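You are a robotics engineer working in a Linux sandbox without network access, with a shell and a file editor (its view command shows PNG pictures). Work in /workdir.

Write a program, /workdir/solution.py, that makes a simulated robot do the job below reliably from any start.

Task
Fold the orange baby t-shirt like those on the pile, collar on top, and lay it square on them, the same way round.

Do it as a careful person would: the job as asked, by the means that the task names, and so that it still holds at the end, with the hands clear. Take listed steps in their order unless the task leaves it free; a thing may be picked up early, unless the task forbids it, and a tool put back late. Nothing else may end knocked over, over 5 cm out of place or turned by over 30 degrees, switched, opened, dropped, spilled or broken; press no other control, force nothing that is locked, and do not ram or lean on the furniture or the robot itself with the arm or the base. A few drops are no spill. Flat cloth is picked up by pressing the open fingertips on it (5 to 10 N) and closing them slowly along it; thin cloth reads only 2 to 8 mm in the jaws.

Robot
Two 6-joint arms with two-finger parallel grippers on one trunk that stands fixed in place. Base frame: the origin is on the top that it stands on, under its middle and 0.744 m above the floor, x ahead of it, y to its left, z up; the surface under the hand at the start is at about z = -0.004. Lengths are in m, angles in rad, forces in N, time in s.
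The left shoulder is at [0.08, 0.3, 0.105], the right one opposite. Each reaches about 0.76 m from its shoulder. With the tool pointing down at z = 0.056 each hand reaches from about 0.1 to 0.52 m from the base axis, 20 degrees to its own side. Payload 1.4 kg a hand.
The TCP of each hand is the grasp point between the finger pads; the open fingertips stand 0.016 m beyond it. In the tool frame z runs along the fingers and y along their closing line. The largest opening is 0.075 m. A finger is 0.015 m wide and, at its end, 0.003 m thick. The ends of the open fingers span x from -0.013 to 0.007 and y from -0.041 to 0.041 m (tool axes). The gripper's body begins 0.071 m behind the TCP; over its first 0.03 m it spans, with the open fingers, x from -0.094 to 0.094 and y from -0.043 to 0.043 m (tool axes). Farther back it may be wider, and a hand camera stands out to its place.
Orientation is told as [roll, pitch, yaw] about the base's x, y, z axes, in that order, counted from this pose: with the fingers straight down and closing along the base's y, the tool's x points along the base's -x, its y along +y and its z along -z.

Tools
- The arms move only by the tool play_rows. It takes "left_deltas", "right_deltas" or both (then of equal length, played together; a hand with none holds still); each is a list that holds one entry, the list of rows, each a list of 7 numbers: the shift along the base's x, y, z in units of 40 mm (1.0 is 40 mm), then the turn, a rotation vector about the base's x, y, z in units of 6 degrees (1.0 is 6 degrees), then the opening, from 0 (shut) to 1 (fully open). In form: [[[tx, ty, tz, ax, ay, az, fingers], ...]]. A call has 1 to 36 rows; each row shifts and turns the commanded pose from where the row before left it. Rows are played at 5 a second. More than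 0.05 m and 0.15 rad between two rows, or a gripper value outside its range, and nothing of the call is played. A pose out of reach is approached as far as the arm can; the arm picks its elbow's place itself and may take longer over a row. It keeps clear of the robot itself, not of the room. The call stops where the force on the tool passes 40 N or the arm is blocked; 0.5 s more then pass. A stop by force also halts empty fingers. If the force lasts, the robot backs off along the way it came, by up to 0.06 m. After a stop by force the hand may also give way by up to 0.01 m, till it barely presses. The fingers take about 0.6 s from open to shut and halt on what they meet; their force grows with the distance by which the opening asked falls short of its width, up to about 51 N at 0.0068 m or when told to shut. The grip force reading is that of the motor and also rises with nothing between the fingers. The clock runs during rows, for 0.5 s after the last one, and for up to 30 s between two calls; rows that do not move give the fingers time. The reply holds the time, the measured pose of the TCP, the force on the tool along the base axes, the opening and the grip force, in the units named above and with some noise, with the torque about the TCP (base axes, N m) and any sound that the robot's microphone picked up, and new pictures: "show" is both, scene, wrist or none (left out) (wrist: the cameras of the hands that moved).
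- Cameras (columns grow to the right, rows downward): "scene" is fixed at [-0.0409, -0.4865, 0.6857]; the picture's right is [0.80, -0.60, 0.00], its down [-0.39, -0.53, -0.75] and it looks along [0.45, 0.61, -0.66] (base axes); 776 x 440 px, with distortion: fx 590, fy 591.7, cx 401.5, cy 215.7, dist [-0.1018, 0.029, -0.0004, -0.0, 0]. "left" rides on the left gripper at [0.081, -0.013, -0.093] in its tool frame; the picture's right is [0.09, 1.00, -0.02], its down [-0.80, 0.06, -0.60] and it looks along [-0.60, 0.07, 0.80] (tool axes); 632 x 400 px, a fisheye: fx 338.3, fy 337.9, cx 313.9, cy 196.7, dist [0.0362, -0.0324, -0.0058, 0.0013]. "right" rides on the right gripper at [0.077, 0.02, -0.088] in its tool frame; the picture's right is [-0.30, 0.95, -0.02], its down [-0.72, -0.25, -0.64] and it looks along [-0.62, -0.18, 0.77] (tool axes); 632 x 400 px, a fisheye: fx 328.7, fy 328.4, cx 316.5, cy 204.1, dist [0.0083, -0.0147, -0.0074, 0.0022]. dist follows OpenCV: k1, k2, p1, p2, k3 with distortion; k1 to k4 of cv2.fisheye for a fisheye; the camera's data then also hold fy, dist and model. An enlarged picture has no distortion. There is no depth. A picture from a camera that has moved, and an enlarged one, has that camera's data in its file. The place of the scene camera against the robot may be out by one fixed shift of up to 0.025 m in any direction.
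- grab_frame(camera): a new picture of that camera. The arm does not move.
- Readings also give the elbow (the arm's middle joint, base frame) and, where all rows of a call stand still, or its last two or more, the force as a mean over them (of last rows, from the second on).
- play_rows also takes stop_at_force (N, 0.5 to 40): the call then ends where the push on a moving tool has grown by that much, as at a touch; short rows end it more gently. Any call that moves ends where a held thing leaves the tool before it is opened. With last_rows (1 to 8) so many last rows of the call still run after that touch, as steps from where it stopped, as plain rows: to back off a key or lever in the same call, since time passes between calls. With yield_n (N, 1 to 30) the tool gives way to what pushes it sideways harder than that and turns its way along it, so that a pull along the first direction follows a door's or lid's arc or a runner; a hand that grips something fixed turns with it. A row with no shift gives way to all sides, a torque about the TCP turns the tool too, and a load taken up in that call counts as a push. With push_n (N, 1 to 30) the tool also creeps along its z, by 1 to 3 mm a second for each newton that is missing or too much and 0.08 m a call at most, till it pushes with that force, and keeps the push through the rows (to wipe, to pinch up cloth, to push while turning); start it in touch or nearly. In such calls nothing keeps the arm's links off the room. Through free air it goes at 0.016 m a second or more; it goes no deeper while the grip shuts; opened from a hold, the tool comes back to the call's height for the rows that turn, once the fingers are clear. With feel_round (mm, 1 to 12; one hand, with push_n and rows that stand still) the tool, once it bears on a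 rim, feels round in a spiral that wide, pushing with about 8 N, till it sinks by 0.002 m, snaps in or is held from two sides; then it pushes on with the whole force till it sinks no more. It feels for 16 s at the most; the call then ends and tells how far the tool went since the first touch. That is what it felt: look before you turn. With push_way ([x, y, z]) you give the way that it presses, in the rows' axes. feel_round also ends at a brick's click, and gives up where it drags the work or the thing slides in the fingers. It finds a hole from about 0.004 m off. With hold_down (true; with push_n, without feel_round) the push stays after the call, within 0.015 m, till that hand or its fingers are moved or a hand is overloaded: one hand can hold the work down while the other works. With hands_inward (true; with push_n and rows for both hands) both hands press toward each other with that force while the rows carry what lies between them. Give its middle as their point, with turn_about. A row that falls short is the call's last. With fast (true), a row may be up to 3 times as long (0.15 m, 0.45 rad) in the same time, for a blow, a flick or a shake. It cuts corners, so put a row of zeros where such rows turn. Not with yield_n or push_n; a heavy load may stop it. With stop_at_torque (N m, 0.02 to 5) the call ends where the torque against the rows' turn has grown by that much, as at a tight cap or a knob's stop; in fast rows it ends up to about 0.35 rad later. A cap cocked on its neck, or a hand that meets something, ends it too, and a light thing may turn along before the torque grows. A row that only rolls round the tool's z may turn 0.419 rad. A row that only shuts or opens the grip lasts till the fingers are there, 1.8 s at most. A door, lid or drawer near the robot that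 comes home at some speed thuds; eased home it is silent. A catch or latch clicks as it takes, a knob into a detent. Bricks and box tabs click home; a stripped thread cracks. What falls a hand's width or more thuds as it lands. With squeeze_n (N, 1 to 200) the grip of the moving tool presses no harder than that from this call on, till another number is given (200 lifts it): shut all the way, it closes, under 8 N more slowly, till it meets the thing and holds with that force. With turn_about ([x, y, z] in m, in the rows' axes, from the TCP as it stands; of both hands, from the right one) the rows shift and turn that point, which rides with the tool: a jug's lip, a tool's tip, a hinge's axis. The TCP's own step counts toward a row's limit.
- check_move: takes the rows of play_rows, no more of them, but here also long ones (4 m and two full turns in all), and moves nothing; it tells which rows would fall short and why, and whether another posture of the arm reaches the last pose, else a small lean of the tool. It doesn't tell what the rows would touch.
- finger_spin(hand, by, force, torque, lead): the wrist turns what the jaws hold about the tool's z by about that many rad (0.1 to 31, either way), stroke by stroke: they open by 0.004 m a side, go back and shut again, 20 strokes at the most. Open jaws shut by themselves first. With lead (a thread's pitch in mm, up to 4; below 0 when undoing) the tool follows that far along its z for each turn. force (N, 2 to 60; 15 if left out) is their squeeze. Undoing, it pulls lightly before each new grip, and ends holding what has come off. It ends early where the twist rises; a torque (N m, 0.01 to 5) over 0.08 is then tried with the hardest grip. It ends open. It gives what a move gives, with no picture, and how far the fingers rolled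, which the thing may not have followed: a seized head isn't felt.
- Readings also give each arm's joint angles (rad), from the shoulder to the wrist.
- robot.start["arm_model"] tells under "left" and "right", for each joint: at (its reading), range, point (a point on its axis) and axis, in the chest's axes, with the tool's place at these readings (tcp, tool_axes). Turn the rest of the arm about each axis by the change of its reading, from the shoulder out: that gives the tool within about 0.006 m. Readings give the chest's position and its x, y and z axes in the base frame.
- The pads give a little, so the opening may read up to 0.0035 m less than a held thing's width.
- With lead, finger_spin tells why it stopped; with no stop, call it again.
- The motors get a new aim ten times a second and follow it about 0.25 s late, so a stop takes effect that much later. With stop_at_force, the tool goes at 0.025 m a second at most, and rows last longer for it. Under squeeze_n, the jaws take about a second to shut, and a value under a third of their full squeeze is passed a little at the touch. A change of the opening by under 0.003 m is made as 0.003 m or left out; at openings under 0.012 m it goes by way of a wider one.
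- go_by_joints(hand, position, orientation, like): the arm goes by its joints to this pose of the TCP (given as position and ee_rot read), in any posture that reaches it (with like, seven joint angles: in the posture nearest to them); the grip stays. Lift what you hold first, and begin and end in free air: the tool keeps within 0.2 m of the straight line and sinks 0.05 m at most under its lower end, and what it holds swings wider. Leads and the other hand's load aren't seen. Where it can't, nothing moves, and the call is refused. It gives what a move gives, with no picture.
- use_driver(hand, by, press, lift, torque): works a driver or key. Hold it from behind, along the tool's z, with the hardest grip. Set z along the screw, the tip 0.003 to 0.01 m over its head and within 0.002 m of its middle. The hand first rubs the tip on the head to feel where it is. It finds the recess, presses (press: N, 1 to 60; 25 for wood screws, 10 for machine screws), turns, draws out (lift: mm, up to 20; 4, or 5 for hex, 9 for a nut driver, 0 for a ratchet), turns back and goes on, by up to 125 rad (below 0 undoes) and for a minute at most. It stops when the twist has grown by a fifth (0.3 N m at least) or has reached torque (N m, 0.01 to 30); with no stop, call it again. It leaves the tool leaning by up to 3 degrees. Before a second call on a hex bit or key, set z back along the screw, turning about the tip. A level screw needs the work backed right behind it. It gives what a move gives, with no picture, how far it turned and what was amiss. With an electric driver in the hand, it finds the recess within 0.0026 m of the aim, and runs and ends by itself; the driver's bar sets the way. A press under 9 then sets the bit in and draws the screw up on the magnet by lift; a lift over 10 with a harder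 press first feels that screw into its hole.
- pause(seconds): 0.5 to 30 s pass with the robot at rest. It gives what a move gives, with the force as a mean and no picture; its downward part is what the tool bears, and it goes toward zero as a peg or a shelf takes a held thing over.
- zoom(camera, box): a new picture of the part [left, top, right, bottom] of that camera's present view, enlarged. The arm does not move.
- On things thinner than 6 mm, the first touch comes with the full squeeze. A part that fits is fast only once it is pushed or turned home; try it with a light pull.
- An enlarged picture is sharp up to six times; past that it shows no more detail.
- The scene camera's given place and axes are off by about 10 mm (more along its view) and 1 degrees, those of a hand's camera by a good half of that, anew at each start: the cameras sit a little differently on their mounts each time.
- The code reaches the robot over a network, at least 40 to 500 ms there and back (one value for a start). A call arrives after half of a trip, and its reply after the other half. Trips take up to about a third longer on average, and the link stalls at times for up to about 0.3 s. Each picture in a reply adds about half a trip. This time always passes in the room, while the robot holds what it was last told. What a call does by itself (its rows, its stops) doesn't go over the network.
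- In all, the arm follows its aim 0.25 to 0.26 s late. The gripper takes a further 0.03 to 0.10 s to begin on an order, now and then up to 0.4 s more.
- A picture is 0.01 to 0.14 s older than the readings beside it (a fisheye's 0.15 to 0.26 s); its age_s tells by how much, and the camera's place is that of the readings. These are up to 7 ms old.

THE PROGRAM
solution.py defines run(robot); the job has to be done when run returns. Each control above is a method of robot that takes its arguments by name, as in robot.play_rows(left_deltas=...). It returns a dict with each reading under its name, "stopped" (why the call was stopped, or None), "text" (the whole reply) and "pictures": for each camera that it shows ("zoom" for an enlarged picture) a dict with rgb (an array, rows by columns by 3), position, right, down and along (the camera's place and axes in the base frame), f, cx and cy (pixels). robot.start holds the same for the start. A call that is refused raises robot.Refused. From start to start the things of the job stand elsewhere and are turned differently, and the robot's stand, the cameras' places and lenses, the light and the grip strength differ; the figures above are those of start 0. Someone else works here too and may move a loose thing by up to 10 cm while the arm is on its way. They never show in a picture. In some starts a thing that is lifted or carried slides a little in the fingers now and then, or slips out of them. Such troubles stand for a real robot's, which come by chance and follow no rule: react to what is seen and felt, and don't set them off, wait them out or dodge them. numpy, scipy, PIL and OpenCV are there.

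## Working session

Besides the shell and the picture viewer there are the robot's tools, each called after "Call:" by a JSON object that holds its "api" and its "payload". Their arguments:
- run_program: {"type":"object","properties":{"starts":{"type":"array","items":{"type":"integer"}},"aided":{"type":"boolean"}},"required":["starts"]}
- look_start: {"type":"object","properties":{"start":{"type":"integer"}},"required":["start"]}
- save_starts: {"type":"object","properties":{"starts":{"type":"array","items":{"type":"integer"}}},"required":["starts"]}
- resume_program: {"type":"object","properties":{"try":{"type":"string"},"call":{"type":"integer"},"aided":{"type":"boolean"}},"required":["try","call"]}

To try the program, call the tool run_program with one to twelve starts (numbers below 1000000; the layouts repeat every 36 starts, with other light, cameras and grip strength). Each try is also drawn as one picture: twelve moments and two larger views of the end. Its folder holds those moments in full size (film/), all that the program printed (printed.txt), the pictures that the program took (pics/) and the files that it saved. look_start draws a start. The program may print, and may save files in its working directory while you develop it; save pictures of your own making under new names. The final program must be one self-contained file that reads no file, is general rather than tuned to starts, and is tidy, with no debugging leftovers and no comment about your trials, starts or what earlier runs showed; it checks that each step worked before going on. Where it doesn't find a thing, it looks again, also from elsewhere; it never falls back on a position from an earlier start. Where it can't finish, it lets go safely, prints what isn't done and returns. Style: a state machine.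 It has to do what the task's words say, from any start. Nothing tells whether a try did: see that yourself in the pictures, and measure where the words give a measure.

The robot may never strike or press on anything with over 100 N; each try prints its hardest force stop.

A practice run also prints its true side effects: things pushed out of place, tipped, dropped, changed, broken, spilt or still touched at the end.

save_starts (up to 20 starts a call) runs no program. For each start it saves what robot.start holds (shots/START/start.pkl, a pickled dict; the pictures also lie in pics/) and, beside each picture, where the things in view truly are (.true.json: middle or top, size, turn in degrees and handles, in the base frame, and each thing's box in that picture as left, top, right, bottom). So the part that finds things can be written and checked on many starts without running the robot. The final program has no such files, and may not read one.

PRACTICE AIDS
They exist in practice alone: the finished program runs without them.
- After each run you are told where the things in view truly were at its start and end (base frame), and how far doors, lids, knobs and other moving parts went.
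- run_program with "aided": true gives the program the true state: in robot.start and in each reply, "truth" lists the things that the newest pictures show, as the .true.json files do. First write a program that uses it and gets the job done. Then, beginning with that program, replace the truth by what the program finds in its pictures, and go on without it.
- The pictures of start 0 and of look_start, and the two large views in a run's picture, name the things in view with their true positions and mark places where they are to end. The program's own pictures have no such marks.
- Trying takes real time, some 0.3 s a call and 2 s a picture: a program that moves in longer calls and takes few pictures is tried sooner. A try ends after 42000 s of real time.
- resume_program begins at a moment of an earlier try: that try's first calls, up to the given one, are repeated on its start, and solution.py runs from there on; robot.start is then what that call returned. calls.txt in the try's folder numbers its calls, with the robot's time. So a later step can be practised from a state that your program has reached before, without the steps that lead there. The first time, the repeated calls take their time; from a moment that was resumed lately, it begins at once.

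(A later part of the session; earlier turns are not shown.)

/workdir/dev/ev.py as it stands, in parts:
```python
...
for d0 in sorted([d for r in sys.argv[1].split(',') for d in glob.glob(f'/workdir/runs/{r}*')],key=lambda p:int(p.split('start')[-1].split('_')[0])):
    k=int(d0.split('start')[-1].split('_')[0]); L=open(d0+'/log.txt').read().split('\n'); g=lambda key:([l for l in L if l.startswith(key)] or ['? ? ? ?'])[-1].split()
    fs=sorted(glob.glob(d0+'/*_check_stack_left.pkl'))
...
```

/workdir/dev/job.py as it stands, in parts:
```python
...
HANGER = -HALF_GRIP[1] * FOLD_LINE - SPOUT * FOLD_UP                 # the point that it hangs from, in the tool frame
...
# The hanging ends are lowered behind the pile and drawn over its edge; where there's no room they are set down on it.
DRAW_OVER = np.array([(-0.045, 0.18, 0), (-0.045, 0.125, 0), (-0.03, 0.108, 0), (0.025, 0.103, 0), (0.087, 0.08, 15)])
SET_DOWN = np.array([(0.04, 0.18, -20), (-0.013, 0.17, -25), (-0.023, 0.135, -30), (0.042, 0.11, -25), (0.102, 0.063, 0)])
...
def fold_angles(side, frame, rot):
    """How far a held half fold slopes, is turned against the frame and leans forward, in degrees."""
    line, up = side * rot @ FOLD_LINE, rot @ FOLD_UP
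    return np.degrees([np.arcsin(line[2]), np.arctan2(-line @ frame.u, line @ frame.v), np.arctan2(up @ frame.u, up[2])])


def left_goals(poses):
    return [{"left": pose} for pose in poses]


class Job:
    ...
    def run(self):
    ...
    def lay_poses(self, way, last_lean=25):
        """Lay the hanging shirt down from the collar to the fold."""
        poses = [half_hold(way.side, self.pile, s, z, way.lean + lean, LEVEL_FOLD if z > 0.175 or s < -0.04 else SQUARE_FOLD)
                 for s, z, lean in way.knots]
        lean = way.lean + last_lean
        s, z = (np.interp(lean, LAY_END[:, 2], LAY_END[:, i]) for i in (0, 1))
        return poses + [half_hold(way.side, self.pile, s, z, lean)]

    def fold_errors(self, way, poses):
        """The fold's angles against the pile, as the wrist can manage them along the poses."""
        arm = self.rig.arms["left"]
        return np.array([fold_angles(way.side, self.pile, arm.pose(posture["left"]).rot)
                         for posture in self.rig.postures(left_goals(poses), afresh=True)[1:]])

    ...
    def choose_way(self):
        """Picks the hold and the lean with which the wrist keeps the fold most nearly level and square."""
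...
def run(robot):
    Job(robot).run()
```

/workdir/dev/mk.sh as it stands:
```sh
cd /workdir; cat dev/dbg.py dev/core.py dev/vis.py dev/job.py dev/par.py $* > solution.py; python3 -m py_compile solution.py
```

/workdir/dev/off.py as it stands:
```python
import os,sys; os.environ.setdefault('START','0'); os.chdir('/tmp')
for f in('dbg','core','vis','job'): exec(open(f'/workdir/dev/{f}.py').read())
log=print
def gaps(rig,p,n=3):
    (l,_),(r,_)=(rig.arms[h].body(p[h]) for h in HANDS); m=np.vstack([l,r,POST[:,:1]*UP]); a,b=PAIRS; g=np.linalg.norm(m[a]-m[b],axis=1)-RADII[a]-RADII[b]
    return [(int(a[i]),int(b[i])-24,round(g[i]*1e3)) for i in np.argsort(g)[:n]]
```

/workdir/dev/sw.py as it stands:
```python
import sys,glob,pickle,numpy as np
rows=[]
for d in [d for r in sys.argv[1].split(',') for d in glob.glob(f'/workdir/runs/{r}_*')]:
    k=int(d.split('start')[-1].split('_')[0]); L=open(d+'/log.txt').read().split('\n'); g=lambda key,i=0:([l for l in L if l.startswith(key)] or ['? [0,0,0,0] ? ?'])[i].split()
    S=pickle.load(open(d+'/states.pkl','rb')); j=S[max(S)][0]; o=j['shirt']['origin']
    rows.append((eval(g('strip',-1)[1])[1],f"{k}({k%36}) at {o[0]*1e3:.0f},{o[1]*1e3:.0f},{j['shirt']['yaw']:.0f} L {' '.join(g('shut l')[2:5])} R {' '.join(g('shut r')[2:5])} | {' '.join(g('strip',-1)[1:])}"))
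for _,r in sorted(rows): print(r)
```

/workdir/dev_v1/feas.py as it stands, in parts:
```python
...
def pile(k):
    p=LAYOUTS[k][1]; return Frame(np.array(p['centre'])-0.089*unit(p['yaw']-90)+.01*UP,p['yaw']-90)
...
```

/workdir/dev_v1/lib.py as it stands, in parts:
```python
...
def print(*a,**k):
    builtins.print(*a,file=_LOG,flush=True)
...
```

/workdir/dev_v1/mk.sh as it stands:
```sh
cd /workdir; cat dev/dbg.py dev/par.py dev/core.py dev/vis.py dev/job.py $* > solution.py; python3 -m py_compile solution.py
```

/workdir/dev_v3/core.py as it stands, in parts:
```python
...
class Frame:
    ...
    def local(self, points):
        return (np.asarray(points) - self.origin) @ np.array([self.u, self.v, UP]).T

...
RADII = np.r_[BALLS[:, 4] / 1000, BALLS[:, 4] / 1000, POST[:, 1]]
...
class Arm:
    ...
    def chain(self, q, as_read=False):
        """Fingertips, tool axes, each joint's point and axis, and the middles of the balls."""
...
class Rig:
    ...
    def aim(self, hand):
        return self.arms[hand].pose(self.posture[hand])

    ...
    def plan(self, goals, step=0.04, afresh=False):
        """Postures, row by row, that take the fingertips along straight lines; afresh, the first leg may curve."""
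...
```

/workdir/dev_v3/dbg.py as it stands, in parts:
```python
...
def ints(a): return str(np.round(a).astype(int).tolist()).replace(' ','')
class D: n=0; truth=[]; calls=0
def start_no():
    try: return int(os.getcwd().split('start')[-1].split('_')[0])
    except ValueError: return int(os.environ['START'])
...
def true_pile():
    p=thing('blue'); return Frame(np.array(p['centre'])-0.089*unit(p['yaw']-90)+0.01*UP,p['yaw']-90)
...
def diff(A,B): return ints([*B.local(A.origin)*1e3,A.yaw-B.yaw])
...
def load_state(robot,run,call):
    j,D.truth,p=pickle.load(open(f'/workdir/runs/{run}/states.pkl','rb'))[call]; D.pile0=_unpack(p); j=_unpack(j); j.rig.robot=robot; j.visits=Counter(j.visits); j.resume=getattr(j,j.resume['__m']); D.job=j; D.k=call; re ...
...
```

Call:
{"api": "run_program", "payload": {"starts": [372,373,374,376,378,383,387,389,393,408,410,412], "aided": true}}

```text
start 372: the program ran to its end; ended at 173 s after 84 calls; force stops 0; side effects: none; picture: runs/048_start372/film.png
truly, at the start (base frame, m): orange baby t-shirt middle [0.292, -0.086, -0.007], its own corners (two of the hem, then the upper outer ends) [[0.48, -0.213, -0.007], [0.468, 0.056, -0.005], [0.196, 0.119, -0.007], [0.214, -0.298, -0.006]], the middle of its top edge [0.131, -0.093, -0.008], 100% lying open; folded blue baby t-shirt middle [0.269, 0.312, 0.041], turned 64.0 degrees; folded yellow baby t-shirt middle [0.266, 0.318, 0.021], turned 65.0 degrees; folded green baby t-shirt middle [0.273, 0.319, 0.0], turned 62.0 degrees
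truly, at the end (base frame, m): orange baby t-shirt middle [0.282, 0.309, 0.063], its own corners (two of the hem, then the upper outer ends) [[0.209, 0.304, 0.062], [0.233, 0.392, 0.062], [0.247, 0.281, 0.064], [0.258, 0.364, 0.069]], the middle of its top edge [0.201, 0.349, 0.053], 29% lying open; folded blue baby t-shirt middle [0.269, 0.312, 0.041], turned 64.0 degrees; folded yellow baby t-shirt middle [0.266, 0.318, 0.021], turned 65.0 degrees; folded green baby t-shirt middle [0.273, 0.319, 0.0], turned 62.0 degrees
The shirt is folded and lies on the pile.

start 373: the program ran to its end; ended at 152 s after 84 calls; force stops 0; side effects: none; picture: runs/048_start373/film.png
truly, at the start (base frame, m): orange baby t-shirt middle [0.252, 0.06, -0.006], its own corners (two of the hem, then the upper outer ends) [[0.438, -0.069, -0.007], [0.43, 0.2, -0.004], [0.158, 0.266, -0.006], [0.171, -0.152, -0.006]], the middle of its top edge [0.092, 0.055, -0.007], 100% lying open; folded blue baby t-shirt middle [0.355, 0.361, 0.041], turned 111.0 degrees; folded yellow baby t-shirt middle [0.353, 0.354, 0.021], turned 112.0 degrees; folded green baby t-shirt middle [0.356, 0.36, 0.001], turned 109.0 degrees
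truly, at the end (base frame, m): orange baby t-shirt middle [0.366, 0.369, 0.065], its own corners (two of the hem, then the upper outer ends) [[0.305, 0.305, 0.06], [0.286, 0.369, 0.061], [0.363, 0.344, 0.062], [0.322, 0.377, 0.065]], the middle of its top edge [0.279, 0.354, 0.059], 28% lying open; folded yellow baby t-shirt middle [0.353, 0.354, 0.021], turned 112.0 degrees; folded blue baby t-shirt middle [0.372, 0.366, 0.041], turned 106.0 degrees
The shirt is folded and lies on the pile.

start 374: the program ran to its end; ended at 143 s after 81 calls; force stops 0; side effects: none; picture: runs/048_start374/film.png
truly, at the start (base frame, m): orange baby t-shirt middle [0.248, 0.08, -0.006], its own corners (two of the hem, then the upper outer ends) [[0.4, -0.088, -0.006], [0.453, 0.176, -0.004], [0.204, 0.302, -0.005], [0.121, -0.108, -0.005]], the middle of its top edge [0.09, 0.112, -0.006], 100% lying open; folded blue baby t-shirt middle [0.266, 0.434, 0.042], turned 81.0 degrees; folded yellow baby t-shirt middle [0.262, 0.432, 0.022], turned 82.0 degrees; folded green baby t-shirt middle [0.269, 0.439, 0.002], turned 80.0 degrees
truly, at the end (base frame, m): orange baby t-shirt middle [0.257, 0.44, 0.061], its own corners (two of the hem, then the upper outer ends) [[0.184, 0.424, 0.041], [0.189, 0.48, 0.042], [0.224, 0.422, 0.061], [0.202, 0.454, 0.049]], the middle of its top edge [0.176, 0.452, 0.036], 29% lying open; folded blue baby t-shirt middle [0.305, 0.427, 0.042], turned 83.0 degrees
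The shirt is folded and lies on the pile.

start 376: the program ran to its end; ended at 164 s after 84 calls; force stops 0; side effects: none; picture: runs/048_start376/film.png
truly, at the start (base frame, m): orange baby t-shirt middle [0.243, 0.023, -0.002], its own corners (two of the hem, then the upper outer ends) [[0.369, -0.165, -0.002], [0.46, 0.088, 0.0], [0.231, 0.249, -0.001], [0.09, -0.144, -0.001]], the middle of its top edge [0.092, 0.077, -0.003], 100% lying open; folded blue baby t-shirt middle [0.258, 0.385, 0.046], turned 50.0 degrees; folded yellow baby t-shirt middle [0.254, 0.383, 0.026], turned 51.0 degrees; folded green baby t-shirt middle [0.262, 0.383, 0.006], turned 48.0 degrees
truly, at the end (base frame, m): orange baby t-shirt middle [0.261, 0.386, 0.068], its own corners (two of the hem, then the upper outer ends) [[0.171, 0.411, 0.064], [0.204, 0.447, 0.066], [0.218, 0.39, 0.062], [0.234, 0.424, 0.069]], the middle of its top edge [0.198, 0.44, 0.067], 29% lying open; folded blue baby t-shirt middle [0.265, 0.376, 0.046], turned 53.0 degrees; folded yellow baby t-shirt middle [0.254, 0.383, 0.026], turned 51.0 degrees
The shirt is folded and lies on the pile.

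start 378: the program ran to its end; ended at 147 s after 84 calls; force stops 0; side effects: none; picture: runs/048_start378/film.png
truly, at the start (base frame, m): orange baby t-shirt middle [0.266, 0.055, 0.0], its own corners (two of the hem, then the upper outer ends) [[0.425, -0.106, 0.0], [0.466, 0.16, 0.002], [0.211, 0.275, 0.001], [0.147, -0.138, 0.001]], the middle of its top edge [0.107, 0.08, 0.0], 100% lying open; folded blue baby t-shirt middle [0.204, 0.494, 0.048], turned 57.0 degrees; folded yellow baby t-shirt middle [0.201, 0.492, 0.028], turned 58.0 degrees; folded green baby t-shirt middle [0.209, 0.493, 0.008], turned 56.0 degrees
truly, at the end (base frame, m): orange baby t-shirt middle [0.216, 0.491, 0.071], its own corners (two of the hem, then the upper outer ends) [[0.126, 0.514, 0.071], [0.148, 0.558, 0.068], [0.183, 0.448, 0.075], [0.202, 0.525, 0.07]], the middle of its top edge [0.143, 0.527, 0.075], 27% lying open
The shirt is folded and lies on the pile.

start 383: the program ran to its end; ended at 133 s after 81 calls; force stops 0; side effects: none; picture: runs/048_start383/film.png
truly, at the start (base frame, m): orange baby t-shirt middle [0.258, 0.063, 0.002], its own corners (two of the hem, then the upper outer ends) [[0.417, -0.098, 0.002], [0.458, 0.168, 0.004], [0.203, 0.282, 0.003], [0.139, -0.131, 0.003]], the middle of its top edge [0.099, 0.087, 0.001], 100% lying open; folded blue baby t-shirt middle [0.303, 0.398, 0.05], turned 86.0 degrees; folded yellow baby t-shirt middle [0.296, 0.392, 0.03], turned 87.0 degrees; folded green baby t-shirt middle [0.303, 0.399, 0.01], turned 85.0 degrees
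truly, at the end (base frame, m): orange baby t-shirt middle [0.31, 0.4, 0.072], its own corners (two of the hem, then the upper outer ends) [[0.231, 0.364, 0.07], [0.228, 0.436, 0.07], [0.291, 0.359, 0.071], [0.276, 0.428, 0.073]], the middle of its top edge [0.221, 0.407, 0.068], 28% lying open; folded blue baby t-shirt middle [0.303, 0.398, 0.05], turned 86.0 degrees; folded yellow baby t-shirt middle [0.296, 0.392, 0.03], turned 87.0 degrees
The shirt is folded and lies on the pile.

start 387: the program ran to its end; ended at 136 s after 81 calls; force stops 0; side effects: none; picture: runs/048_start387/film.png
truly, at the start (base frame, m): orange baby t-shirt middle [0.366, 0.113, 0.0], its own corners (two of the hem, then the upper outer ends) [[0.578, 0.036, 0.0], [0.502, 0.294, 0.002], [0.222, 0.289, 0.001], [0.341, -0.112, 0.001]], the middle of its top edge [0.211, 0.068, 0.0], 100% lying open; folded blue baby t-shirt middle [0.331, 0.44, 0.048], turned 102.0 degrees; folded yellow baby t-shirt middle [0.327, 0.43, 0.028], turned 104.0 degrees; folded green baby t-shirt middle [0.331, 0.439, 0.008], turned 101.0 degrees
truly, at the end (base frame, m): orange baby t-shirt middle [0.344, 0.446, 0.072], its own corners (two of the hem, then the upper outer ends) [[0.274, 0.388, 0.07], [0.258, 0.439, 0.067], [0.354, 0.392, 0.067], [0.299, 0.471, 0.072]], the middle of its top edge [0.256, 0.438, 0.07], 27% lying open; folded blue baby t-shirt middle [0.331, 0.44, 0.048], turned 102.0 degrees; folded yellow baby t-shirt middle [0.327, 0.43, 0.028], turned 104.0 degrees; folded green baby t-shirt middle [0.331, 0.439, 0.008], turned 101.0 degrees
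The shirt is folded and lies on the pile.

start 389: the program ran to its end; ended at 144 s after 81 calls; force stops 0; side effects: none; picture: runs/048_start389/film.png
truly, at the start (base frame, m): orange baby t-shirt middle [0.357, 0.122, -0.003], its own corners (two of the hem, then the upper outer ends) [[0.539, -0.013, -0.004], [0.539, 0.257, -0.001], [0.269, 0.331, -0.003], [0.269, -0.087, -0.003]], the middle of its top edge [0.196, 0.122, -0.004], 100% lying open; folded blue baby t-shirt middle [0.44, 0.491, 0.044], turned 116.0 degrees; folded yellow baby t-shirt middle [0.439, 0.483, 0.024], turned 117.0 degrees; folded green baby t-shirt middle [0.441, 0.489, 0.004], turned 114.0 degrees
truly, at the end (base frame, m): orange baby t-shirt middle [0.447, 0.49, 0.069], its own corners (two of the hem, then the upper outer ends) [[0.397, 0.441, 0.064], [0.379, 0.464, 0.068], [0.468, 0.458, 0.063], [0.379, 0.479, 0.073]], the middle of its top edge [0.362, 0.453, 0.058], 28% lying open
The shirt is folded and lies on the pile.

start 393: the program ran to its end; ended at 162 s after 81 calls; force stops 0; side effects: none; picture: runs/048_start393/film.png
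truly, at the start (base frame, m): orange baby t-shirt middle [0.387, 0.106, -0.003], its own corners (two of the hem, then the upper outer ends) [[0.589, 0.004, -0.003], [0.543, 0.269, -0.001], [0.265, 0.297, -0.002], [0.336, -0.115, -0.002]], the middle of its top edge [0.228, 0.078, -0.003], 100% lying open; folded blue baby t-shirt middle [0.392, 0.454, 0.045], turned 73.0 degrees; folded yellow baby t-shirt middle [0.387, 0.459, 0.025], turned 74.0 degrees; folded green baby t-shirt middle [0.395, 0.462, 0.005], turned 71.0 degrees
truly, at the end (base frame, m): orange baby t-shirt middle [0.386, 0.467, 0.068], its own corners (two of the hem, then the upper outer ends) [[0.279, 0.43, 0.07], [0.298, 0.497, 0.06], [0.354, 0.43, 0.069], [0.368, 0.511, 0.068]], the middle of its top edge [0.316, 0.499, 0.065], 28% lying open; folded blue baby t-shirt middle [0.392, 0.454, 0.045], turned 73.0 degrees; folded yellow baby t-shirt middle [0.387, 0.459, 0.025], turned 74.0 degrees
The shirt is folded and lies on the pile.

start 408: the program ran to its end; ended at 157 s after 81 calls; force stops 0; side effects: none; picture: runs/048_start408/film.png
truly, at the start (base frame, m): orange baby t-shirt middle [0.292, -0.086, -0.007], its own corners (two of the hem, then the upper outer ends) [[0.48, -0.213, -0.007], [0.468, 0.056, -0.005], [0.196, 0.119, -0.007], [0.214, -0.298, -0.006]], the middle of its top edge [0.131, -0.093, -0.008], 100% lying open; folded blue baby t-shirt middle [0.269, 0.312, 0.041], turned 64.0 degrees; folded yellow baby t-shirt middle [0.266, 0.318, 0.021], turned 65.0 degrees
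truly, at the end (base frame, m): orange baby t-shirt middle [0.279, 0.307, 0.064], its own corners (two of the hem, then the upper outer ends) [[0.19, 0.29, 0.065], [0.222, 0.372, 0.061], [0.238, 0.31, 0.058], [0.265, 0.335, 0.061]], the middle of its top edge [0.201, 0.341, 0.056], 29% lying open; folded yellow baby t-shirt middle [0.266, 0.318, 0.021], turned 65.0 degrees
The shirt is folded and lies on the pile.

start 410: the program ran to its end; ended at 157 s after 81 calls; force stops 0; side effects: none; picture: runs/048_start410/film.png
truly, at the start (base frame, m): orange baby t-shirt middle [0.248, 0.08, -0.006], its own corners (two of the hem, then the upper outer ends) [[0.4, -0.088, -0.006], [0.453, 0.176, -0.004], [0.204, 0.302, -0.005], [0.121, -0.108, -0.005]], the middle of its top edge [0.09, 0.112, -0.006], 100% lying open; folded blue baby t-shirt middle [0.266, 0.434, 0.042], turned 81.0 degrees; folded yellow baby t-shirt middle [0.262, 0.432, 0.022], turned 82.0 degrees; folded green baby t-shirt middle [0.269, 0.439, 0.002], turned 80.0 degrees
truly, at the end (base frame, m): orange baby t-shirt middle [0.269, 0.436, 0.066], its own corners (two of the hem, then the upper outer ends) [[0.193, 0.42, 0.063], [0.198, 0.463, 0.063], [0.255, 0.405, 0.061], [0.239, 0.458, 0.065]], the middle of its top edge [0.179, 0.443, 0.059], 28% lying open; folded blue baby t-shirt middle [0.266, 0.434, 0.042], turned 81.0 degrees; folded yellow baby t-shirt middle [0.262, 0.432, 0.022], turned 82.0 degrees; folded green baby t-shirt middle [0.269, 0.439, 0.002], turned 80.0 degrees
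The shirt is folded and lies on the pile.

start 412: the program ran to its end; ended at 154 s after 84 calls; force stops 0; side effects: none; picture: runs/048_start412/film.png
truly, at the start (base frame, m): orange baby t-shirt middle [0.243, 0.023, -0.002], its own corners (two of the hem, then the upper outer ends) [[0.369, -0.165, -0.002], [0.46, 0.088, 0.0], [0.231, 0.249, -0.001], [0.09, -0.144, -0.001]], the middle of its top edge [0.092, 0.077, -0.003], 100% lying open; folded blue baby t-shirt middle [0.258, 0.385, 0.046], turned 50.0 degrees; folded yellow baby t-shirt middle [0.254, 0.383, 0.026], turned 51.0 degrees; folded green baby t-shirt middle [0.262, 0.383, 0.006], turned 48.0 degrees
truly, at the end (base frame, m): orange baby t-shirt middle [0.265, 0.383, 0.068], its own corners (two of the hem, then the upper outer ends) [[0.152, 0.399, 0.066], [0.22, 0.465, 0.066], [0.234, 0.348, 0.068], [0.262, 0.412, 0.066]], the middle of its top edge [0.204, 0.436, 0.063], 29% lying open; folded blue baby t-shirt middle [0.258, 0.385, 0.046], turned 50.0 degrees; folded yellow baby t-shirt middle [0.254, 0.383, 0.026], turned 51.0 degrees; folded green baby t-shirt middle [0.262, 0.383, 0.006], turned 48.0 degrees
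The shirt is folded and lies on the pile.
```

```bash
cd /workdir && python3 dev/ev.py 048 6 215; python3 dev/sw.py 048 | cut -d' ' -f1,7,11-
```

```text
372(12) 1 0 t 102 156,146,133 w 6.9 seen [-3,8,11,-8] | hem -50,-33 -67,56 sl -6,-38 -33,42 n -77,3 c 13,3 top 35 pe [-7,-3,-1,1]
373(13) -1 0 d 87 146,136,123 w 7.0 seen [-6,-10,8,7] | hem -81,-40 -82,27 sl -15,-19 -45,24 n -93,14 c -5,5 top 37 pe [-1,0,-5,-2] blue[18,6,0,-5]
374(14) 1 0 d 87 161,151,137 w 6.6 seen [3,5,-13,7] | hem -120,-18 -122,38 sl -80,-15 -106,14 n -131,9 c -49,7 top 29 pe [-16,4,1,1] blue[40,-4,0,2]
376(16) 1 0 d 87 159,147,131 w 6.3 seen [3,11,-4,7] | hem -96,-29 -91,20 sl -46,-17 -54,20 n -92,11 c -9,6 top 36 pe [0,-1,-9,1] blue[11,-7,0,3]
378(18) 1 0 d 87 148,145,141 w 6.7 seen [-9,2,8,-2] | hem -76,-26 -82,23 sl 7,-50 -19,25 n -69,-6 c 12,4 top 32 pe [-10,-1,-1,2]
383(23) 1 0 d 87 151,148,143 w 7.6 seen [-3,2,-1,-5] | hem -69,-39 -77,33 sl -9,-40 -29,28 n -82,3 c 7,2 top 35 pe [-3,3,-4,2]
387(27) 1 0 d 87 145,141,137 w 7.1 seen [-9,-1,8,-11] | hem -67,-39 -72,14 sl 13,-52 -25,37 n -74,14 c 14,3 top 35 pe [-8,5,-7,0]
389(29) 1 0 d 87 159,144,123 w 6.4 seen [6,11,-1,-14] | hem -61,-26 -67,2 sl 11,-42 -60,16 n -87,0 c 6,-4 top 38 pe [0,-1,-6,0]
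393(33) 1 0 d 87 153,141,125 w 7.6 seen [9,-7,-13,4] | hem -101,-56 -102,14 sl -29,-34 -40,47 n -86,21 c -10,11 top 39 pe [-6,-2,0,0]
408(12) 1 0 t 102 153,145,134 w 6.3 seen [-6,11,5,4] | hem -61,-54 -69,33 sl -27,-15 -14,19 n -74,-4 c 11,0 top 43 pe [-8,-5,-7,0]
410(14) 1 0 d 87 157,148,137 w 7.3 seen [9,2,-4,-2] | hem -70,-25 -72,18 sl -6,-30 -30,19 n -87,-5 c 3,2 top 35 pe [-16,1,-2,1]
412(16) 1 0 d 87 154,147,137 w 7.0 seen [-3,2,-1,-2] | hem -90,-57 -81,37 sl 5,-44 -14,23 n -74,4 c 7,3 top 33 pe [0,2,-7,-1]
387(27) [0,-1,0] [-1,-35,-1] | [335,145,141,137] [[328,-19],[335,3],[95,-43],[58,34],[0,13]]
373(13) [0,8,0] [-1,-7,0] | [329,146,136,123] [[322,0],[325,2],[90,-34],[56,21],[-5,2]]
378(18) [0,15,0] [0,-1,0] | [337,148,145,141] [[341,-29],[346,9],[99,-55],[77,23],[8,7]]
383(23) [0,14,0] [0,-1,0] | [332,151,148,143] [[325,-32],[332,5],[80,-56],[64,19],[-3,-3]]
393(33) [0,-1,0] [-1,-29,-2] | [338,153,141,125] [[332,-10],[331,-7],[90,-35],[70,42],[5,15]]
408(12) [2,33,-2] [0,-8,3] | [322,153,145,134] [[333,-11],[337,21],[87,-24],[86,10],[10,2]]
412(16) [0,22,1] [0,7,0] | [339,154,147,137] [[335,-30],[339,8],[95,-47],[67,16],[3,6]]
372(12) [2,34,-3] [-1,-6,3] | [340,156,146,133] [[335,0],[344,18],[101,-19],[64,49],[9,9]]
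410(14) [0,24,0] [1,1,0] | [333,157,148,137] [[342,-31],[333,-6],[112,-35],[78,7],[9,-3]]
376(16) [0,22,0] [0,5,1] | [339,159,147,131] [[337,-23],[326,-14],[99,-22],[70,15],[2,2]]
389(29) [0,-1,0] [-1,-26,-2] | [343,159,144,123] [[326,1],[324,-10],[114,-37],[44,37],[-1,8]]
374(14) [0,26,0] [1,4,1] | [333,161,151,137] [[336,-17],[337,8],[98,-38],[77,15],[6,-2]]
```

View /workdir/dev/m.png

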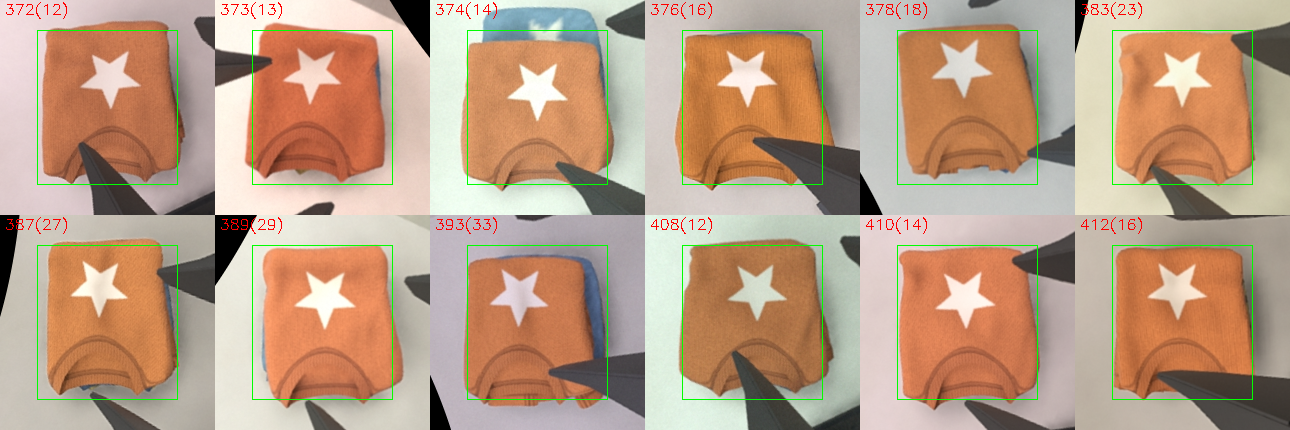

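```bash
cd /workdir; for k in 374 373 376 410; do echo == $k; grep '^way' runs/048_start$k/log.txt | cut -c1-130; grep -B1 -A6 '^hang' runs/048_start$k/log.txt | sed "s/('r'.*//" | cut -c1-140; done; cat > /tmp/a.py <<'E'
exec(open('/workdir/dev/off.py').read()); import glob
for k in (374,373,376,410):
    class R: start=None
    S=pickle.load(open(f'/workdir/runs/048_start{k}/states.pkl','rb')); L=open(f'/workdir/runs/048_start{k}/log.txt').read().split('\n'); i=[n for n,l in enumerate(L) if l.startswith('hang')][0]; call=int(L[i-1].split()[1])
    j=load_state(R,f'048_start{k}',call); rig=j.rig; arm=rig.arms['left']; T=pickle.load(open(glob.glob(f'/workdir/runs/048_start{k}/*carry_left.pkl')[0],'rb'))['truth']; D.truth=T; print(k,call,'blue at carry',diff(true_pile(),D.pile0))
    lean=j.fold_errors(j.way,[rig.aim('left')]+j.lay_poses(j.way))[-1,2]; o=[]
    for p in rig.plan(left_goals(j.lay_poses(j.way,lean-j.way.lean)),.02)[::2]:
        tip,rot,_,_,b=arm.chain(p['left']); l=j.pile.local(b); c=np.linalg.norm(l-np.clip(l,[0,-.085,-1],[.18,.085,0]),axis=1)-RADII[:24]; c[:8]=1
        o.append(f"{ints(j.pile.local(tip+rot@HANGER)[::2]*1e3)}{ints(fold_angles(j.way.side,j.pile,rot))}{c.argmin()}:{c.min()*1e3:.0f}")
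    print(*o)
E
python3 /tmp/a.py
```

```text
== 374
way 1 0 d 87 2.6 [[0,1,1],[3,30,2],[3,21,24],[4,2,39],[2,2,28],[0,0,15],[0,0,25]]
   . 70 122.3 ('l', [-5, -1, -4], -2, 6.2) 
hang [-6,-4,-7,-8] [[21,-29,-138],[22,30,-142],[18,-28,-86],[7,9,-117],[-11,-1,-146]]
   . 72 129.4 ('l', [-12, -2, -3], 0, 6.0) 
   . 73 130.9 ('l', [-3, -3, -7], -1, 37.4) 
   . 74 134.4 ('l', [6, -1, -1], 2, 37.4) 
   . 76 136.7 ('l', [-4, 3, 6], 2, 75.0) 
seen [3,5,-13,7] [108,-1,30]
end [[-31,-18],[-33,38],[9,-15],[-17,14],[-42,9]] blue [40,-4,0,2]
== 373
way -1 0 d 87 1.4 [[0,2,-13],[2,15,-27],[1,6,-18],[0,0,-5],[0,0,0],[0,0,9],[0,0,15]]
   . 73 130.8 ('l', [-4, -1, -7], -3, 6.1) 
hang [-12,-10,-4,-5] [[26,-25,-131],[14,27,-127],[11,-16,-68],[-16,26,-82],[-24,17,-132]]
   . 75 137.1 ('l', [0, 3, 3], -1, 5.4) 
   . 76 138.7 ('l', [3, 4, 1], 0, 37.4) 
   . 77 142.4 ('l', [5, 4, -7], 0, 37.4) 
   . 79 144.8 ('l', [4, -1, 5], 1, 75.0) 
seen [-6,-10,8,7] [125,11,30]
end [[8,-40],[7,27],[74,-19],[44,24],[-4,14]] blue [18,6,0,-5]
== 376
way 1 0 d 87 8.0 [[1,14,4],[5,57,6],[6,46,25],[12,2,60],[8,3,48],[1,1,46],[1,1,37]]
   . 73 139.5 ('l', [-1, -2, 1], 0, 6.0) 
hang [-6,-1,-4,-11] [[26,-33,-140],[18,17,-137],[21,-21,-86],[-2,21,-88],[-17,1,-132]]
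   . 75 148.3 ('l', [-9, 8, 4], -2, 6.0) 
   . 76 150.0 ('l', [-2, 2, -6], -1, 37.1) 
   . 77 153.9 ('l', [2, -1, -5], -1, 37.0) 
   . 79 156.4 ('l', [3, 1, 7], 1, 75.0) 
seen [3,11,-4,7] [124,5,30]
end [[-7,-29],[-2,20],[43,-17],[35,20],[-3,11]] blue [11,-7,0,3]
== 410
way 1 0 d 87 2.5 [[0,1,1],[3,29,1],[3,20,23],[4,2,38],[2,1,26],[0,0,15],[0,0,25]]
   . 70 134.2 ('l', [-6, -1, -5], -2, 6.6) 
hang [-6,-7,-7,-2] [[37,-33,-131],[25,16,-136],[29,-34,-65],[11,13,-83],[-16,-11,-142]]
   . 72 141.6 ('l', [-9, 1, -3], 0, 6.6) 
   . 73 143.2 ('l', [-2, 0, -7], 0, 37.8) 
   . 74 146.9 ('l', [7, 0, 1], 2, 37.8) 
   . 76 149.6 ('l', [-3, 4, 5], 1, 74.8) 
seen [9,2,-4,-2] [115,2,30]
end [[19,-25],[17,18],[83,-30],[59,19],[2,-5]] blue [0,0,0,0]
374 70 blue at carry [0,0,0,0]
[84,157][0,4,1]21:188 [51,156][1,10,2]21:188 [19,155][2,16,2]18:186 [-14,154][2,21,1]18:185 [-47,153][3,27,2]18:183 [-63,139][3,28,7]18:164 [-63,111][3,23,18]18:128 [-55,94][3,15,28]18:101 [-38,85][3,6,36]18:85 [-12,79][3,2,36]18:80 [25,76][2,2,28]18:87 [56,65][1,1,21]18:82 [87,54][0,0,15]18:77 [111,28][0,0,20]18:48 [135,2][0,0,25]18:18
373 73 blue at carry [0,0,0,0]
[81,157][0,3,-14]18:181 [43,156][1,6,-18]18:178 [4,155][1,10,-22]18:181 [-34,153][1,13,-26]21:184 [-53,135][2,12,-25]21:172 [-53,98][1,5,-18]21:140 [-30,81][0,0,-4]21:116 [7,78][0,0,-1]21:108 [40,70][0,0,2]21:101 [71,59][0,0,7]19:88 [100,40][0,0,11]19:67 [125,13][0,0,14]19:37
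376 73 blue at carry [0,0,0,0]
[84,158][1,18,2]18:188 [53,157][2,25,0]19:187 [21,156][3,33,-1]19:185 [-12,155][3,40,1]19:183 [-44,154][4,48,3]18:182 [-78,153][5,57,6]18:178 [-77,125][6,52,14]18:141 [-78,98][6,46,25]18:102 [-63,92][9,35,34]18:86 [-50,87][11,22,44]18:69 [-37,82][13,9,54]18:53 [-12,79][11,2,55]18:50 [25,76][8,3,48]18:58 [56,65][5,2,47]18:52 [87,54][1,1,46]18:46 [109,31][1,1,43]18:27 [132,8][0,0,40]18:10
410 70 blue at carry [0,0,0,0]
[84,157][0,4,1]21:188 [52,156][1,9,1]21:188 [19,155][2,15,1]18:186 [-14,154][2,20,0]19:185 [-47,153][3,26,1]18:183 [-63,139][3,27,7]18:165 [-63,111][3,22,18]18:129 [-52,92][3,13,29]18:100 [-30,81][3,2,40]18:78 [7,77][2,2,31]18:85 [41,70][1,1,23]18:86 [72,59][0,0,18]18:80 [99,41][0,0,17]18:63 [123,15][0,0,22]18:33
```

```bash
cd /workdir && cat > dev/hg.py <<'E'
import sys,glob,pickle,numpy as np
rows=[]
for d in [d for r in sys.argv[1].split(',') for d in glob.glob(f'/workdir/runs/{r}_*')]:
    k=int(d.split('start')[-1]); L=open(d+'/log.txt').read().split('\n'); g=lambda key:[l for l in L if l.startswith(key)][-1].split()
    T=pickle.load(open(glob.glob(d+'/*carry_left.pkl')[0],'rb'))['truth']; o=[t for t in T if 'orange' in t['name']][0]; p=[t for t in T if 'blue' in t['name']][0]
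    z=np.round((np.array(o['own_corners']+[o['neck']])[:,2]-p['foot_top_z'][1])*1e3).astype(int); e=eval(g('end')[1]); h=eval(g('hang')[2])
    rows.append((z[:2].mean(),f"{k}({k%36}) {g('way')[1]} {g('way')[2]} {g('way')[3]} z {z.tolist()} s {h[0][0]},{h[1][0]},{h[4][0]} end hem {e[0][0]},{e[1][0]} n {e[4][0]} {g('end')[-1] if g('end')[-1]!='[0,0,0,0]' else ''}".replace(', ',',')))
for _,r in sorted(rows): print(r)
E
python3 dev/hg.py 044,045,047,048
```

```text
220(4) 1 0 d z [28,20,121,95,50] s 2,-6,-50 end hem 4,-2 n 17 
393(33) 1 0 d z [23,25,103,94,50] s 24,4,-23 end hem -12,-13 n 3 
340(16) 1 0 d z [22,27,119,103,51] s 33,-3,-22 end hem -14,-10 n 8 
240(24) 1 -60 d z [36,26,108,73,27] s 37,36,-11 end hem 40,38 n 24 
378(18) 1 0 d z [37,32,120,100,45] s 57,19,-1 end hem 13,7 n 20 
247(31) 1 -60 d z [44,27,103,68,21] s 39,37,-1 end hem 47,38 n 18 
412(16) 1 0 d z [34,40,134,112,53] s 33,2,-17 end hem -1,8 n 15 
237(21) 1 0 t z [43,33,108,92,38] s 10,4,-37 end hem 41,33 n 21 
347(23) 1 0 d z [43,36,116,99,43] s 7,7,-34 end hem 15,7 n 6 
376(16) 1 0 d z [38,41,92,90,46] s 26,18,-17 end hem -7,-2 n -3 [11,-7,0,3]
234(18) 1 0 d z [46,36,114,75,44] s 68,33,-4 end hem 35,26 n 24 
150(6) 1 0 d z [46,37,122,101,50] s 20,10,-32 end hem 36,27 n 24 
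408(12) 1 0 t z [43,40,88,105,47] s 17,21,-17 end hem 28,20 n 15 
373(13) -1 0 d z [40,44,103,89,39] s 26,14,-24 end hem 8,7 n -4 [18,6,0,-5]
304(16) 1 0 d z [40,46,74,78,45] s 16,14,-18 end hem -12,-12 n -13 [15,4,0,-3]
359(35) 1 0 d z [47,39,119,84,44] s 20,11,-23 end hem 26,16 n 11 
374(14) 1 0 d z [45,41,97,66,37] s 21,22,-11 end hem -31,-33 n -42 [40,-4,0,2]
338(14) 1 0 d z [44,44,77,93,46] s 18,24,-10 end hem 9,9 n 3 
217(1) 1 0 d z [46,43,112,101,56] s 16,7,-35 end hem 14,13 n 14 
410(14) 1 0 d z [47,42,113,95,36] s 37,25,-16 end hem 19,17 n 2 
311(23) 1 0 d z [48,42,96,86,42] s 10,7,-38 end hem 19,10 n 1 
160(16) 1 0 d z [50,41,128,102,51] s 33,1,-15 end hem 36,21 n 24 
383(23) 1 0 d z [49,42,116,100,51] s 10,11,-40 end hem 20,12 n 7 
323(35) 1 0 d z [50,42,121,92,47] s 22,15,-30 end hem 26,17 n 8 
387(27) 1 0 d z [50,42,130,98,51] s 20,13,-27 end hem 22,17 n 15 
216(0) -1 0 d z [52,42,99,61,28] s 6,7,-25 end hem 43,32 n 14 
229(13) -1 0 d z [47,47,111,91,44] s 15,6,-39 end hem 36,36 n 20 
244(28) -1 0 d z [45,49,131,92,44] s 27,22,-29 end hem 29,31 n 15 
341(17) 1 0 d z [53,41,142,91,51] s 24,9,-24 end hem 27,14 n 12 
302(14) 1 0 d z [41,55,75,100,39] s 19,54,-27 end hem 5,16 n -4 
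372(12) 1 0 t z [54,45,114,92,45] s 24,15,-17 end hem 39,22 n 12 
228(12) 1 0 t z [52,48,79,86,43] s 19,34,-23 end hem 44,75 n 20 
221(5) 1 0 t z [51,50,120,84,37] s 16,19,-29 end hem 55,46 n 24 
336(12) 1 0 t z [52,55,72,86,44] s 19,26,-6 end hem 28,42 n 11 
305(17) 1 0 d z [63,46,141,95,52] s 12,5,-32 end hem 32,16 n 10 
389(29) 1 0 d z [59,51,134,76,48] s 14,16,-43 end hem 28,22 n 2 
300(12) 1 0 t z [57,57,76,83,45] s 14,22,-17 end hem 27,28 n 5 
226(10) 1 -60 d z [65,61,125,87,43] s 40,38,-3 end hem 45,44 n 15 
```

```bash
cd /workdir && cat > dev/res.sh <<'E'
# res.sh 'python assignments' : build that resumes just after the carry picture of the latest run of this start
cd /workdir; cat > dev/x.py <<X
$1
def main(robot):
    import glob
    d=sorted(p for p in glob.glob(f'/workdir/runs/*_start{start_no()}') if glob.glob(p+'/*carry_left.pkl'))[0]
    L=open(d+'/log.txt').read().split('\n'); i=[n for n,l in enumerate(L) if l.startswith('hang')][0]
    j=load_state(robot,d.split('/')[-1],int(L[i-1].split()[1])); j.choose_way(); j.survey=j.lay; j.run()
X
bash dev/mk.sh dev/x.py
E
bash dev/res.sh 'DRAW_OVER=np.array([(-0.045,0.18,0),(-0.045,0.135,0),(-0.03,0.123,0),(0.025,0.118,0),(0.087,0.09,15)])'; sed -n 69,73p runs/048_start374/calls.txt | cut -c1-100
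```

```text
69 115.0 s play_rows
70 122.3 s play_rows
71 122.5 s grab_frame
72 129.4 s play_rows
73 130.9 s play_rows
```

Call:
{"api": "resume_program", "payload": {"try": "048_start374", "call": 71, "aided": true}}

```text
start 374: the program ran to its end; ended at 144 s after 11 calls; force stops 0; side effects: none; picture: runs/049_start374/film.png
truly, at the start (base frame, m): orange baby t-shirt middle [0.248, 0.08, -0.006], its own corners (two of the hem, then the upper outer ends) [[0.4, -0.088, -0.006], [0.453, 0.176, -0.004], [0.204, 0.302, -0.005], [0.121, -0.108, -0.005]], the middle of its top edge [0.09, 0.112, -0.006], 100% lying open; folded blue baby t-shirt middle [0.266, 0.434, 0.042], turned 81.0 degrees; folded yellow baby t-shirt middle [0.262, 0.432, 0.022], turned 82.0 degrees; folded green baby t-shirt middle [0.269, 0.439, 0.002], turned 80.0 degrees
truly, at the end (base frame, m): orange baby t-shirt middle [0.266, 0.438, 0.064], its own corners (two of the hem, then the upper outer ends) [[0.19, 0.424, 0.063], [0.197, 0.48, 0.062], [0.234, 0.419, 0.061], [0.207, 0.453, 0.058]], the middle of its top edge [0.177, 0.452, 0.058], 30% lying open
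The shirt is folded and lies on the pile.
```

Call:
{"api": "resume_program", "payload": {"try": "048_start373", "call": 74, "aided": true}}

```text
start 373: the program ran to its end; ended at 153 s after 11 calls; force stops 0; side effects: none; picture: runs/050_start373/film.png
truly, at the start (base frame, m): orange baby t-shirt middle [0.252, 0.06, -0.006], its own corners (two of the hem, then the upper outer ends) [[0.438, -0.069, -0.007], [0.43, 0.2, -0.004], [0.158, 0.266, -0.006], [0.171, -0.152, -0.006]], the middle of its top edge [0.092, 0.055, -0.007], 100% lying open; folded blue baby t-shirt middle [0.355, 0.361, 0.041], turned 111.0 degrees; folded yellow baby t-shirt middle [0.353, 0.354, 0.021], turned 112.0 degrees; folded green baby t-shirt middle [0.356, 0.36, 0.001], turned 109.0 degrees
truly, at the end (base frame, m): orange baby t-shirt middle [0.363, 0.366, 0.065], its own corners (two of the hem, then the upper outer ends) [[0.302, 0.301, 0.06], [0.283, 0.367, 0.061], [0.361, 0.341, 0.063], [0.32, 0.375, 0.065]], the middle of its top edge [0.275, 0.354, 0.059], 28% lying open; folded blue baby t-shirt middle [0.355, 0.361, 0.041], turned 111.0 degrees; folded yellow baby t-shirt middle [0.353, 0.354, 0.021], turned 112.0 degrees
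The shirt is folded and lies on the pile.
```

```bash
cd /workdir && bash dev/res.sh 'DRAW_OVER=np.array([(-0.045,0.18,0),(-0.045,0.145,0),(-0.03,0.138,0),(0.025,0.131,0),(0.087,0.098,15)])'; for k in 047_start305 045_start226; do grep -B1 '^hang' runs/$k/log.txt | cut -c1-20; done
```

```text
   . 73 127.1 ('l', 
hang [-6,-10,-10,-11
   . 70 136.0 ('l', 
hang [-3,-4,-91,-5] 
```

Call:
{"api": "resume_program", "payload": {"try": "048_start374", "call": 71, "aided": true}}

```text
start 374: the program ran to its end; ended at 144 s after 11 calls; force stops 0; side effects: none; picture: runs/051_start374/film.png
truly, at the start (base frame, m): orange baby t-shirt middle [0.248, 0.08, -0.006], its own corners (two of the hem, then the upper outer ends) [[0.4, -0.088, -0.006], [0.453, 0.176, -0.004], [0.204, 0.302, -0.005], [0.121, -0.108, -0.005]], the middle of its top edge [0.09, 0.112, -0.006], 100% lying open; folded blue baby t-shirt middle [0.266, 0.434, 0.042], turned 81.0 degrees; folded yellow baby t-shirt middle [0.262, 0.432, 0.022], turned 82.0 degrees; folded green baby t-shirt middle [0.269, 0.439, 0.002], turned 80.0 degrees
truly, at the end (base frame, m): orange baby t-shirt middle [0.266, 0.438, 0.064], its own corners (two of the hem, then the upper outer ends) [[0.192, 0.425, 0.065], [0.198, 0.479, 0.063], [0.235, 0.419, 0.061], [0.208, 0.454, 0.059]], the middle of its top edge [0.177, 0.452, 0.058], 30% lying open
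The shirt is folded and lies on the pile.
```

Call:
{"api": "resume_program", "payload": {"try": "048_start389", "call": 71, "aided": true}}

```text
start 389: the program ran to its end; ended at 145 s after 11 calls; force stops 0; side effects: none; picture: runs/052_start389/film.png
truly, at the start (base frame, m): orange baby t-shirt middle [0.357, 0.122, -0.003], its own corners (two of the hem, then the upper outer ends) [[0.539, -0.013, -0.004], [0.539, 0.257, -0.001], [0.269, 0.331, -0.003], [0.269, -0.087, -0.003]], the middle of its top edge [0.196, 0.122, -0.004], 100% lying open; folded blue baby t-shirt middle [0.44, 0.491, 0.044], turned 116.0 degrees; folded yellow baby t-shirt middle [0.439, 0.483, 0.024], turned 117.0 degrees; folded green baby t-shirt middle [0.441, 0.489, 0.004], turned 114.0 degrees
truly, at the end (base frame, m): orange baby t-shirt middle [0.449, 0.492, 0.07], its own corners (two of the hem, then the upper outer ends) [[0.406, 0.447, 0.064], [0.379, 0.471, 0.064], [0.471, 0.46, 0.064], [0.379, 0.482, 0.068]], the middle of its top edge [0.361, 0.455, 0.056], 28% lying open
The shirt is folded and lies on the pile.
```

```bash
cd /workdir && sed -i "s/or \['? ? ? ?'\])/or ['? ? ? ? ?'])/" dev/ev.py && python3 dev/ev.py 049,050,051,052 4 230
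```

```text
373(13) -1 0 d 87  w ? seen [0,-10,5,7] | hem -71,-37 -65,31 sl -2,-21 -28,26 n -77,22 c 9,2 top 38 pe ?
374(14) 1 0 d 87  w ? seen [3,5,-1,9] | hem -73,-22 -75,35 sl -29,-20 -61,10 n -91,4 c -1,4 top 30 pe ?Traceback (most recent call last):
  File "/workdir/dev/ev.py", line 16, in <module>
    o=[t for t in T if 'orange' in t['name']][0]; p=[t for t in T if 'blue' in t['name']][0]; B=Frame(p['centre'],p['yaw']-90); w=B.local(o['own_corners']+[o['neck'],o['centre']])[:,:2]*1e3
                                                    ~~~~~~~~~~~~~~~~~~~~~~~~~~~~~~~~~~~~~^^^
IndexError: list index out of range
```

View /workdir/dev/m.png

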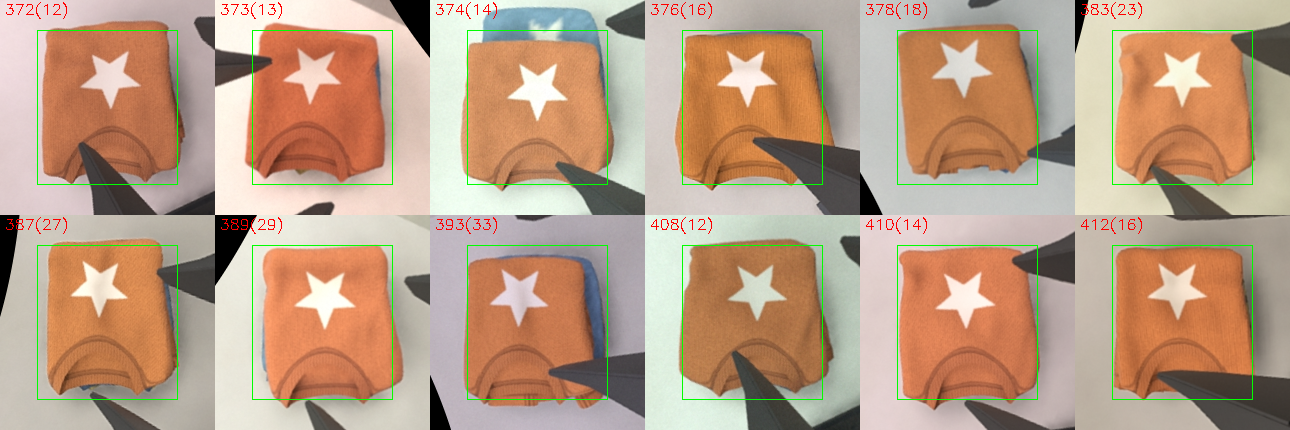

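```bash
cd /workdir && python3 - <<'E'
p='/workdir/dev/ev.py'; s=open(p).read()
s=s.replace("p=[t for t in T if 'blue' in t['name']][0]; B","p=[t for t in T+[t for c in sorted(S)[::-1] for t in S[c][1]] if 'blue' in t['name']][0]; B")
open(p,'w').write(s)
p='/workdir/dev/job.py'; s=open(p).read()
s=s.replace("(-0.045, 0.125, 0), (-0.03, 0.108, 0), (0.025, 0.103, 0), (0.087, 0.08, 15)","(-0.045, 0.143, 0), (-0.03, 0.135, 0), (0.025, 0.128, 0), (0.087, 0.096, 15)")
open(p,'w').write(s)
E
grep -n DRAW_OVER dev/job.py | head -1; python3 dev/ev.py 049,050,051,052 4 230
```

```text
28:DRAW_OVER = np.array([(-0.045, 0.18, 0), (-0.045, 0.143, 0), (-0.03, 0.135, 0), (0.025, 0.128, 0), (0.087, 0.096, 15)])
373(13) -1 0 d 87  w ? seen [0,-10,5,7] | hem -71,-37 -65,31 sl -2,-21 -28,26 n -77,22 c 9,2 top 38 pe ?
374(14) 1 0 d 87  w ? seen [3,5,-1,9] | hem -73,-22 -75,35 sl -29,-20 -61,10 n -91,4 c -1,4 top 30 pe ?
374(14) 1 0 d 87  w ? seen [6,5,-1,9] | hem -72,-20 -74,34 sl -28,-20 -60,11 n -91,4 c -1,4 top 31 pe ?
389(29) 1 0 d 87  w ? seen [6,8,2,-11] | hem -50,-25 -64,9 sl 14,-41 -59,19 n -87,2 c 9,-3 top 41 pe ?
```

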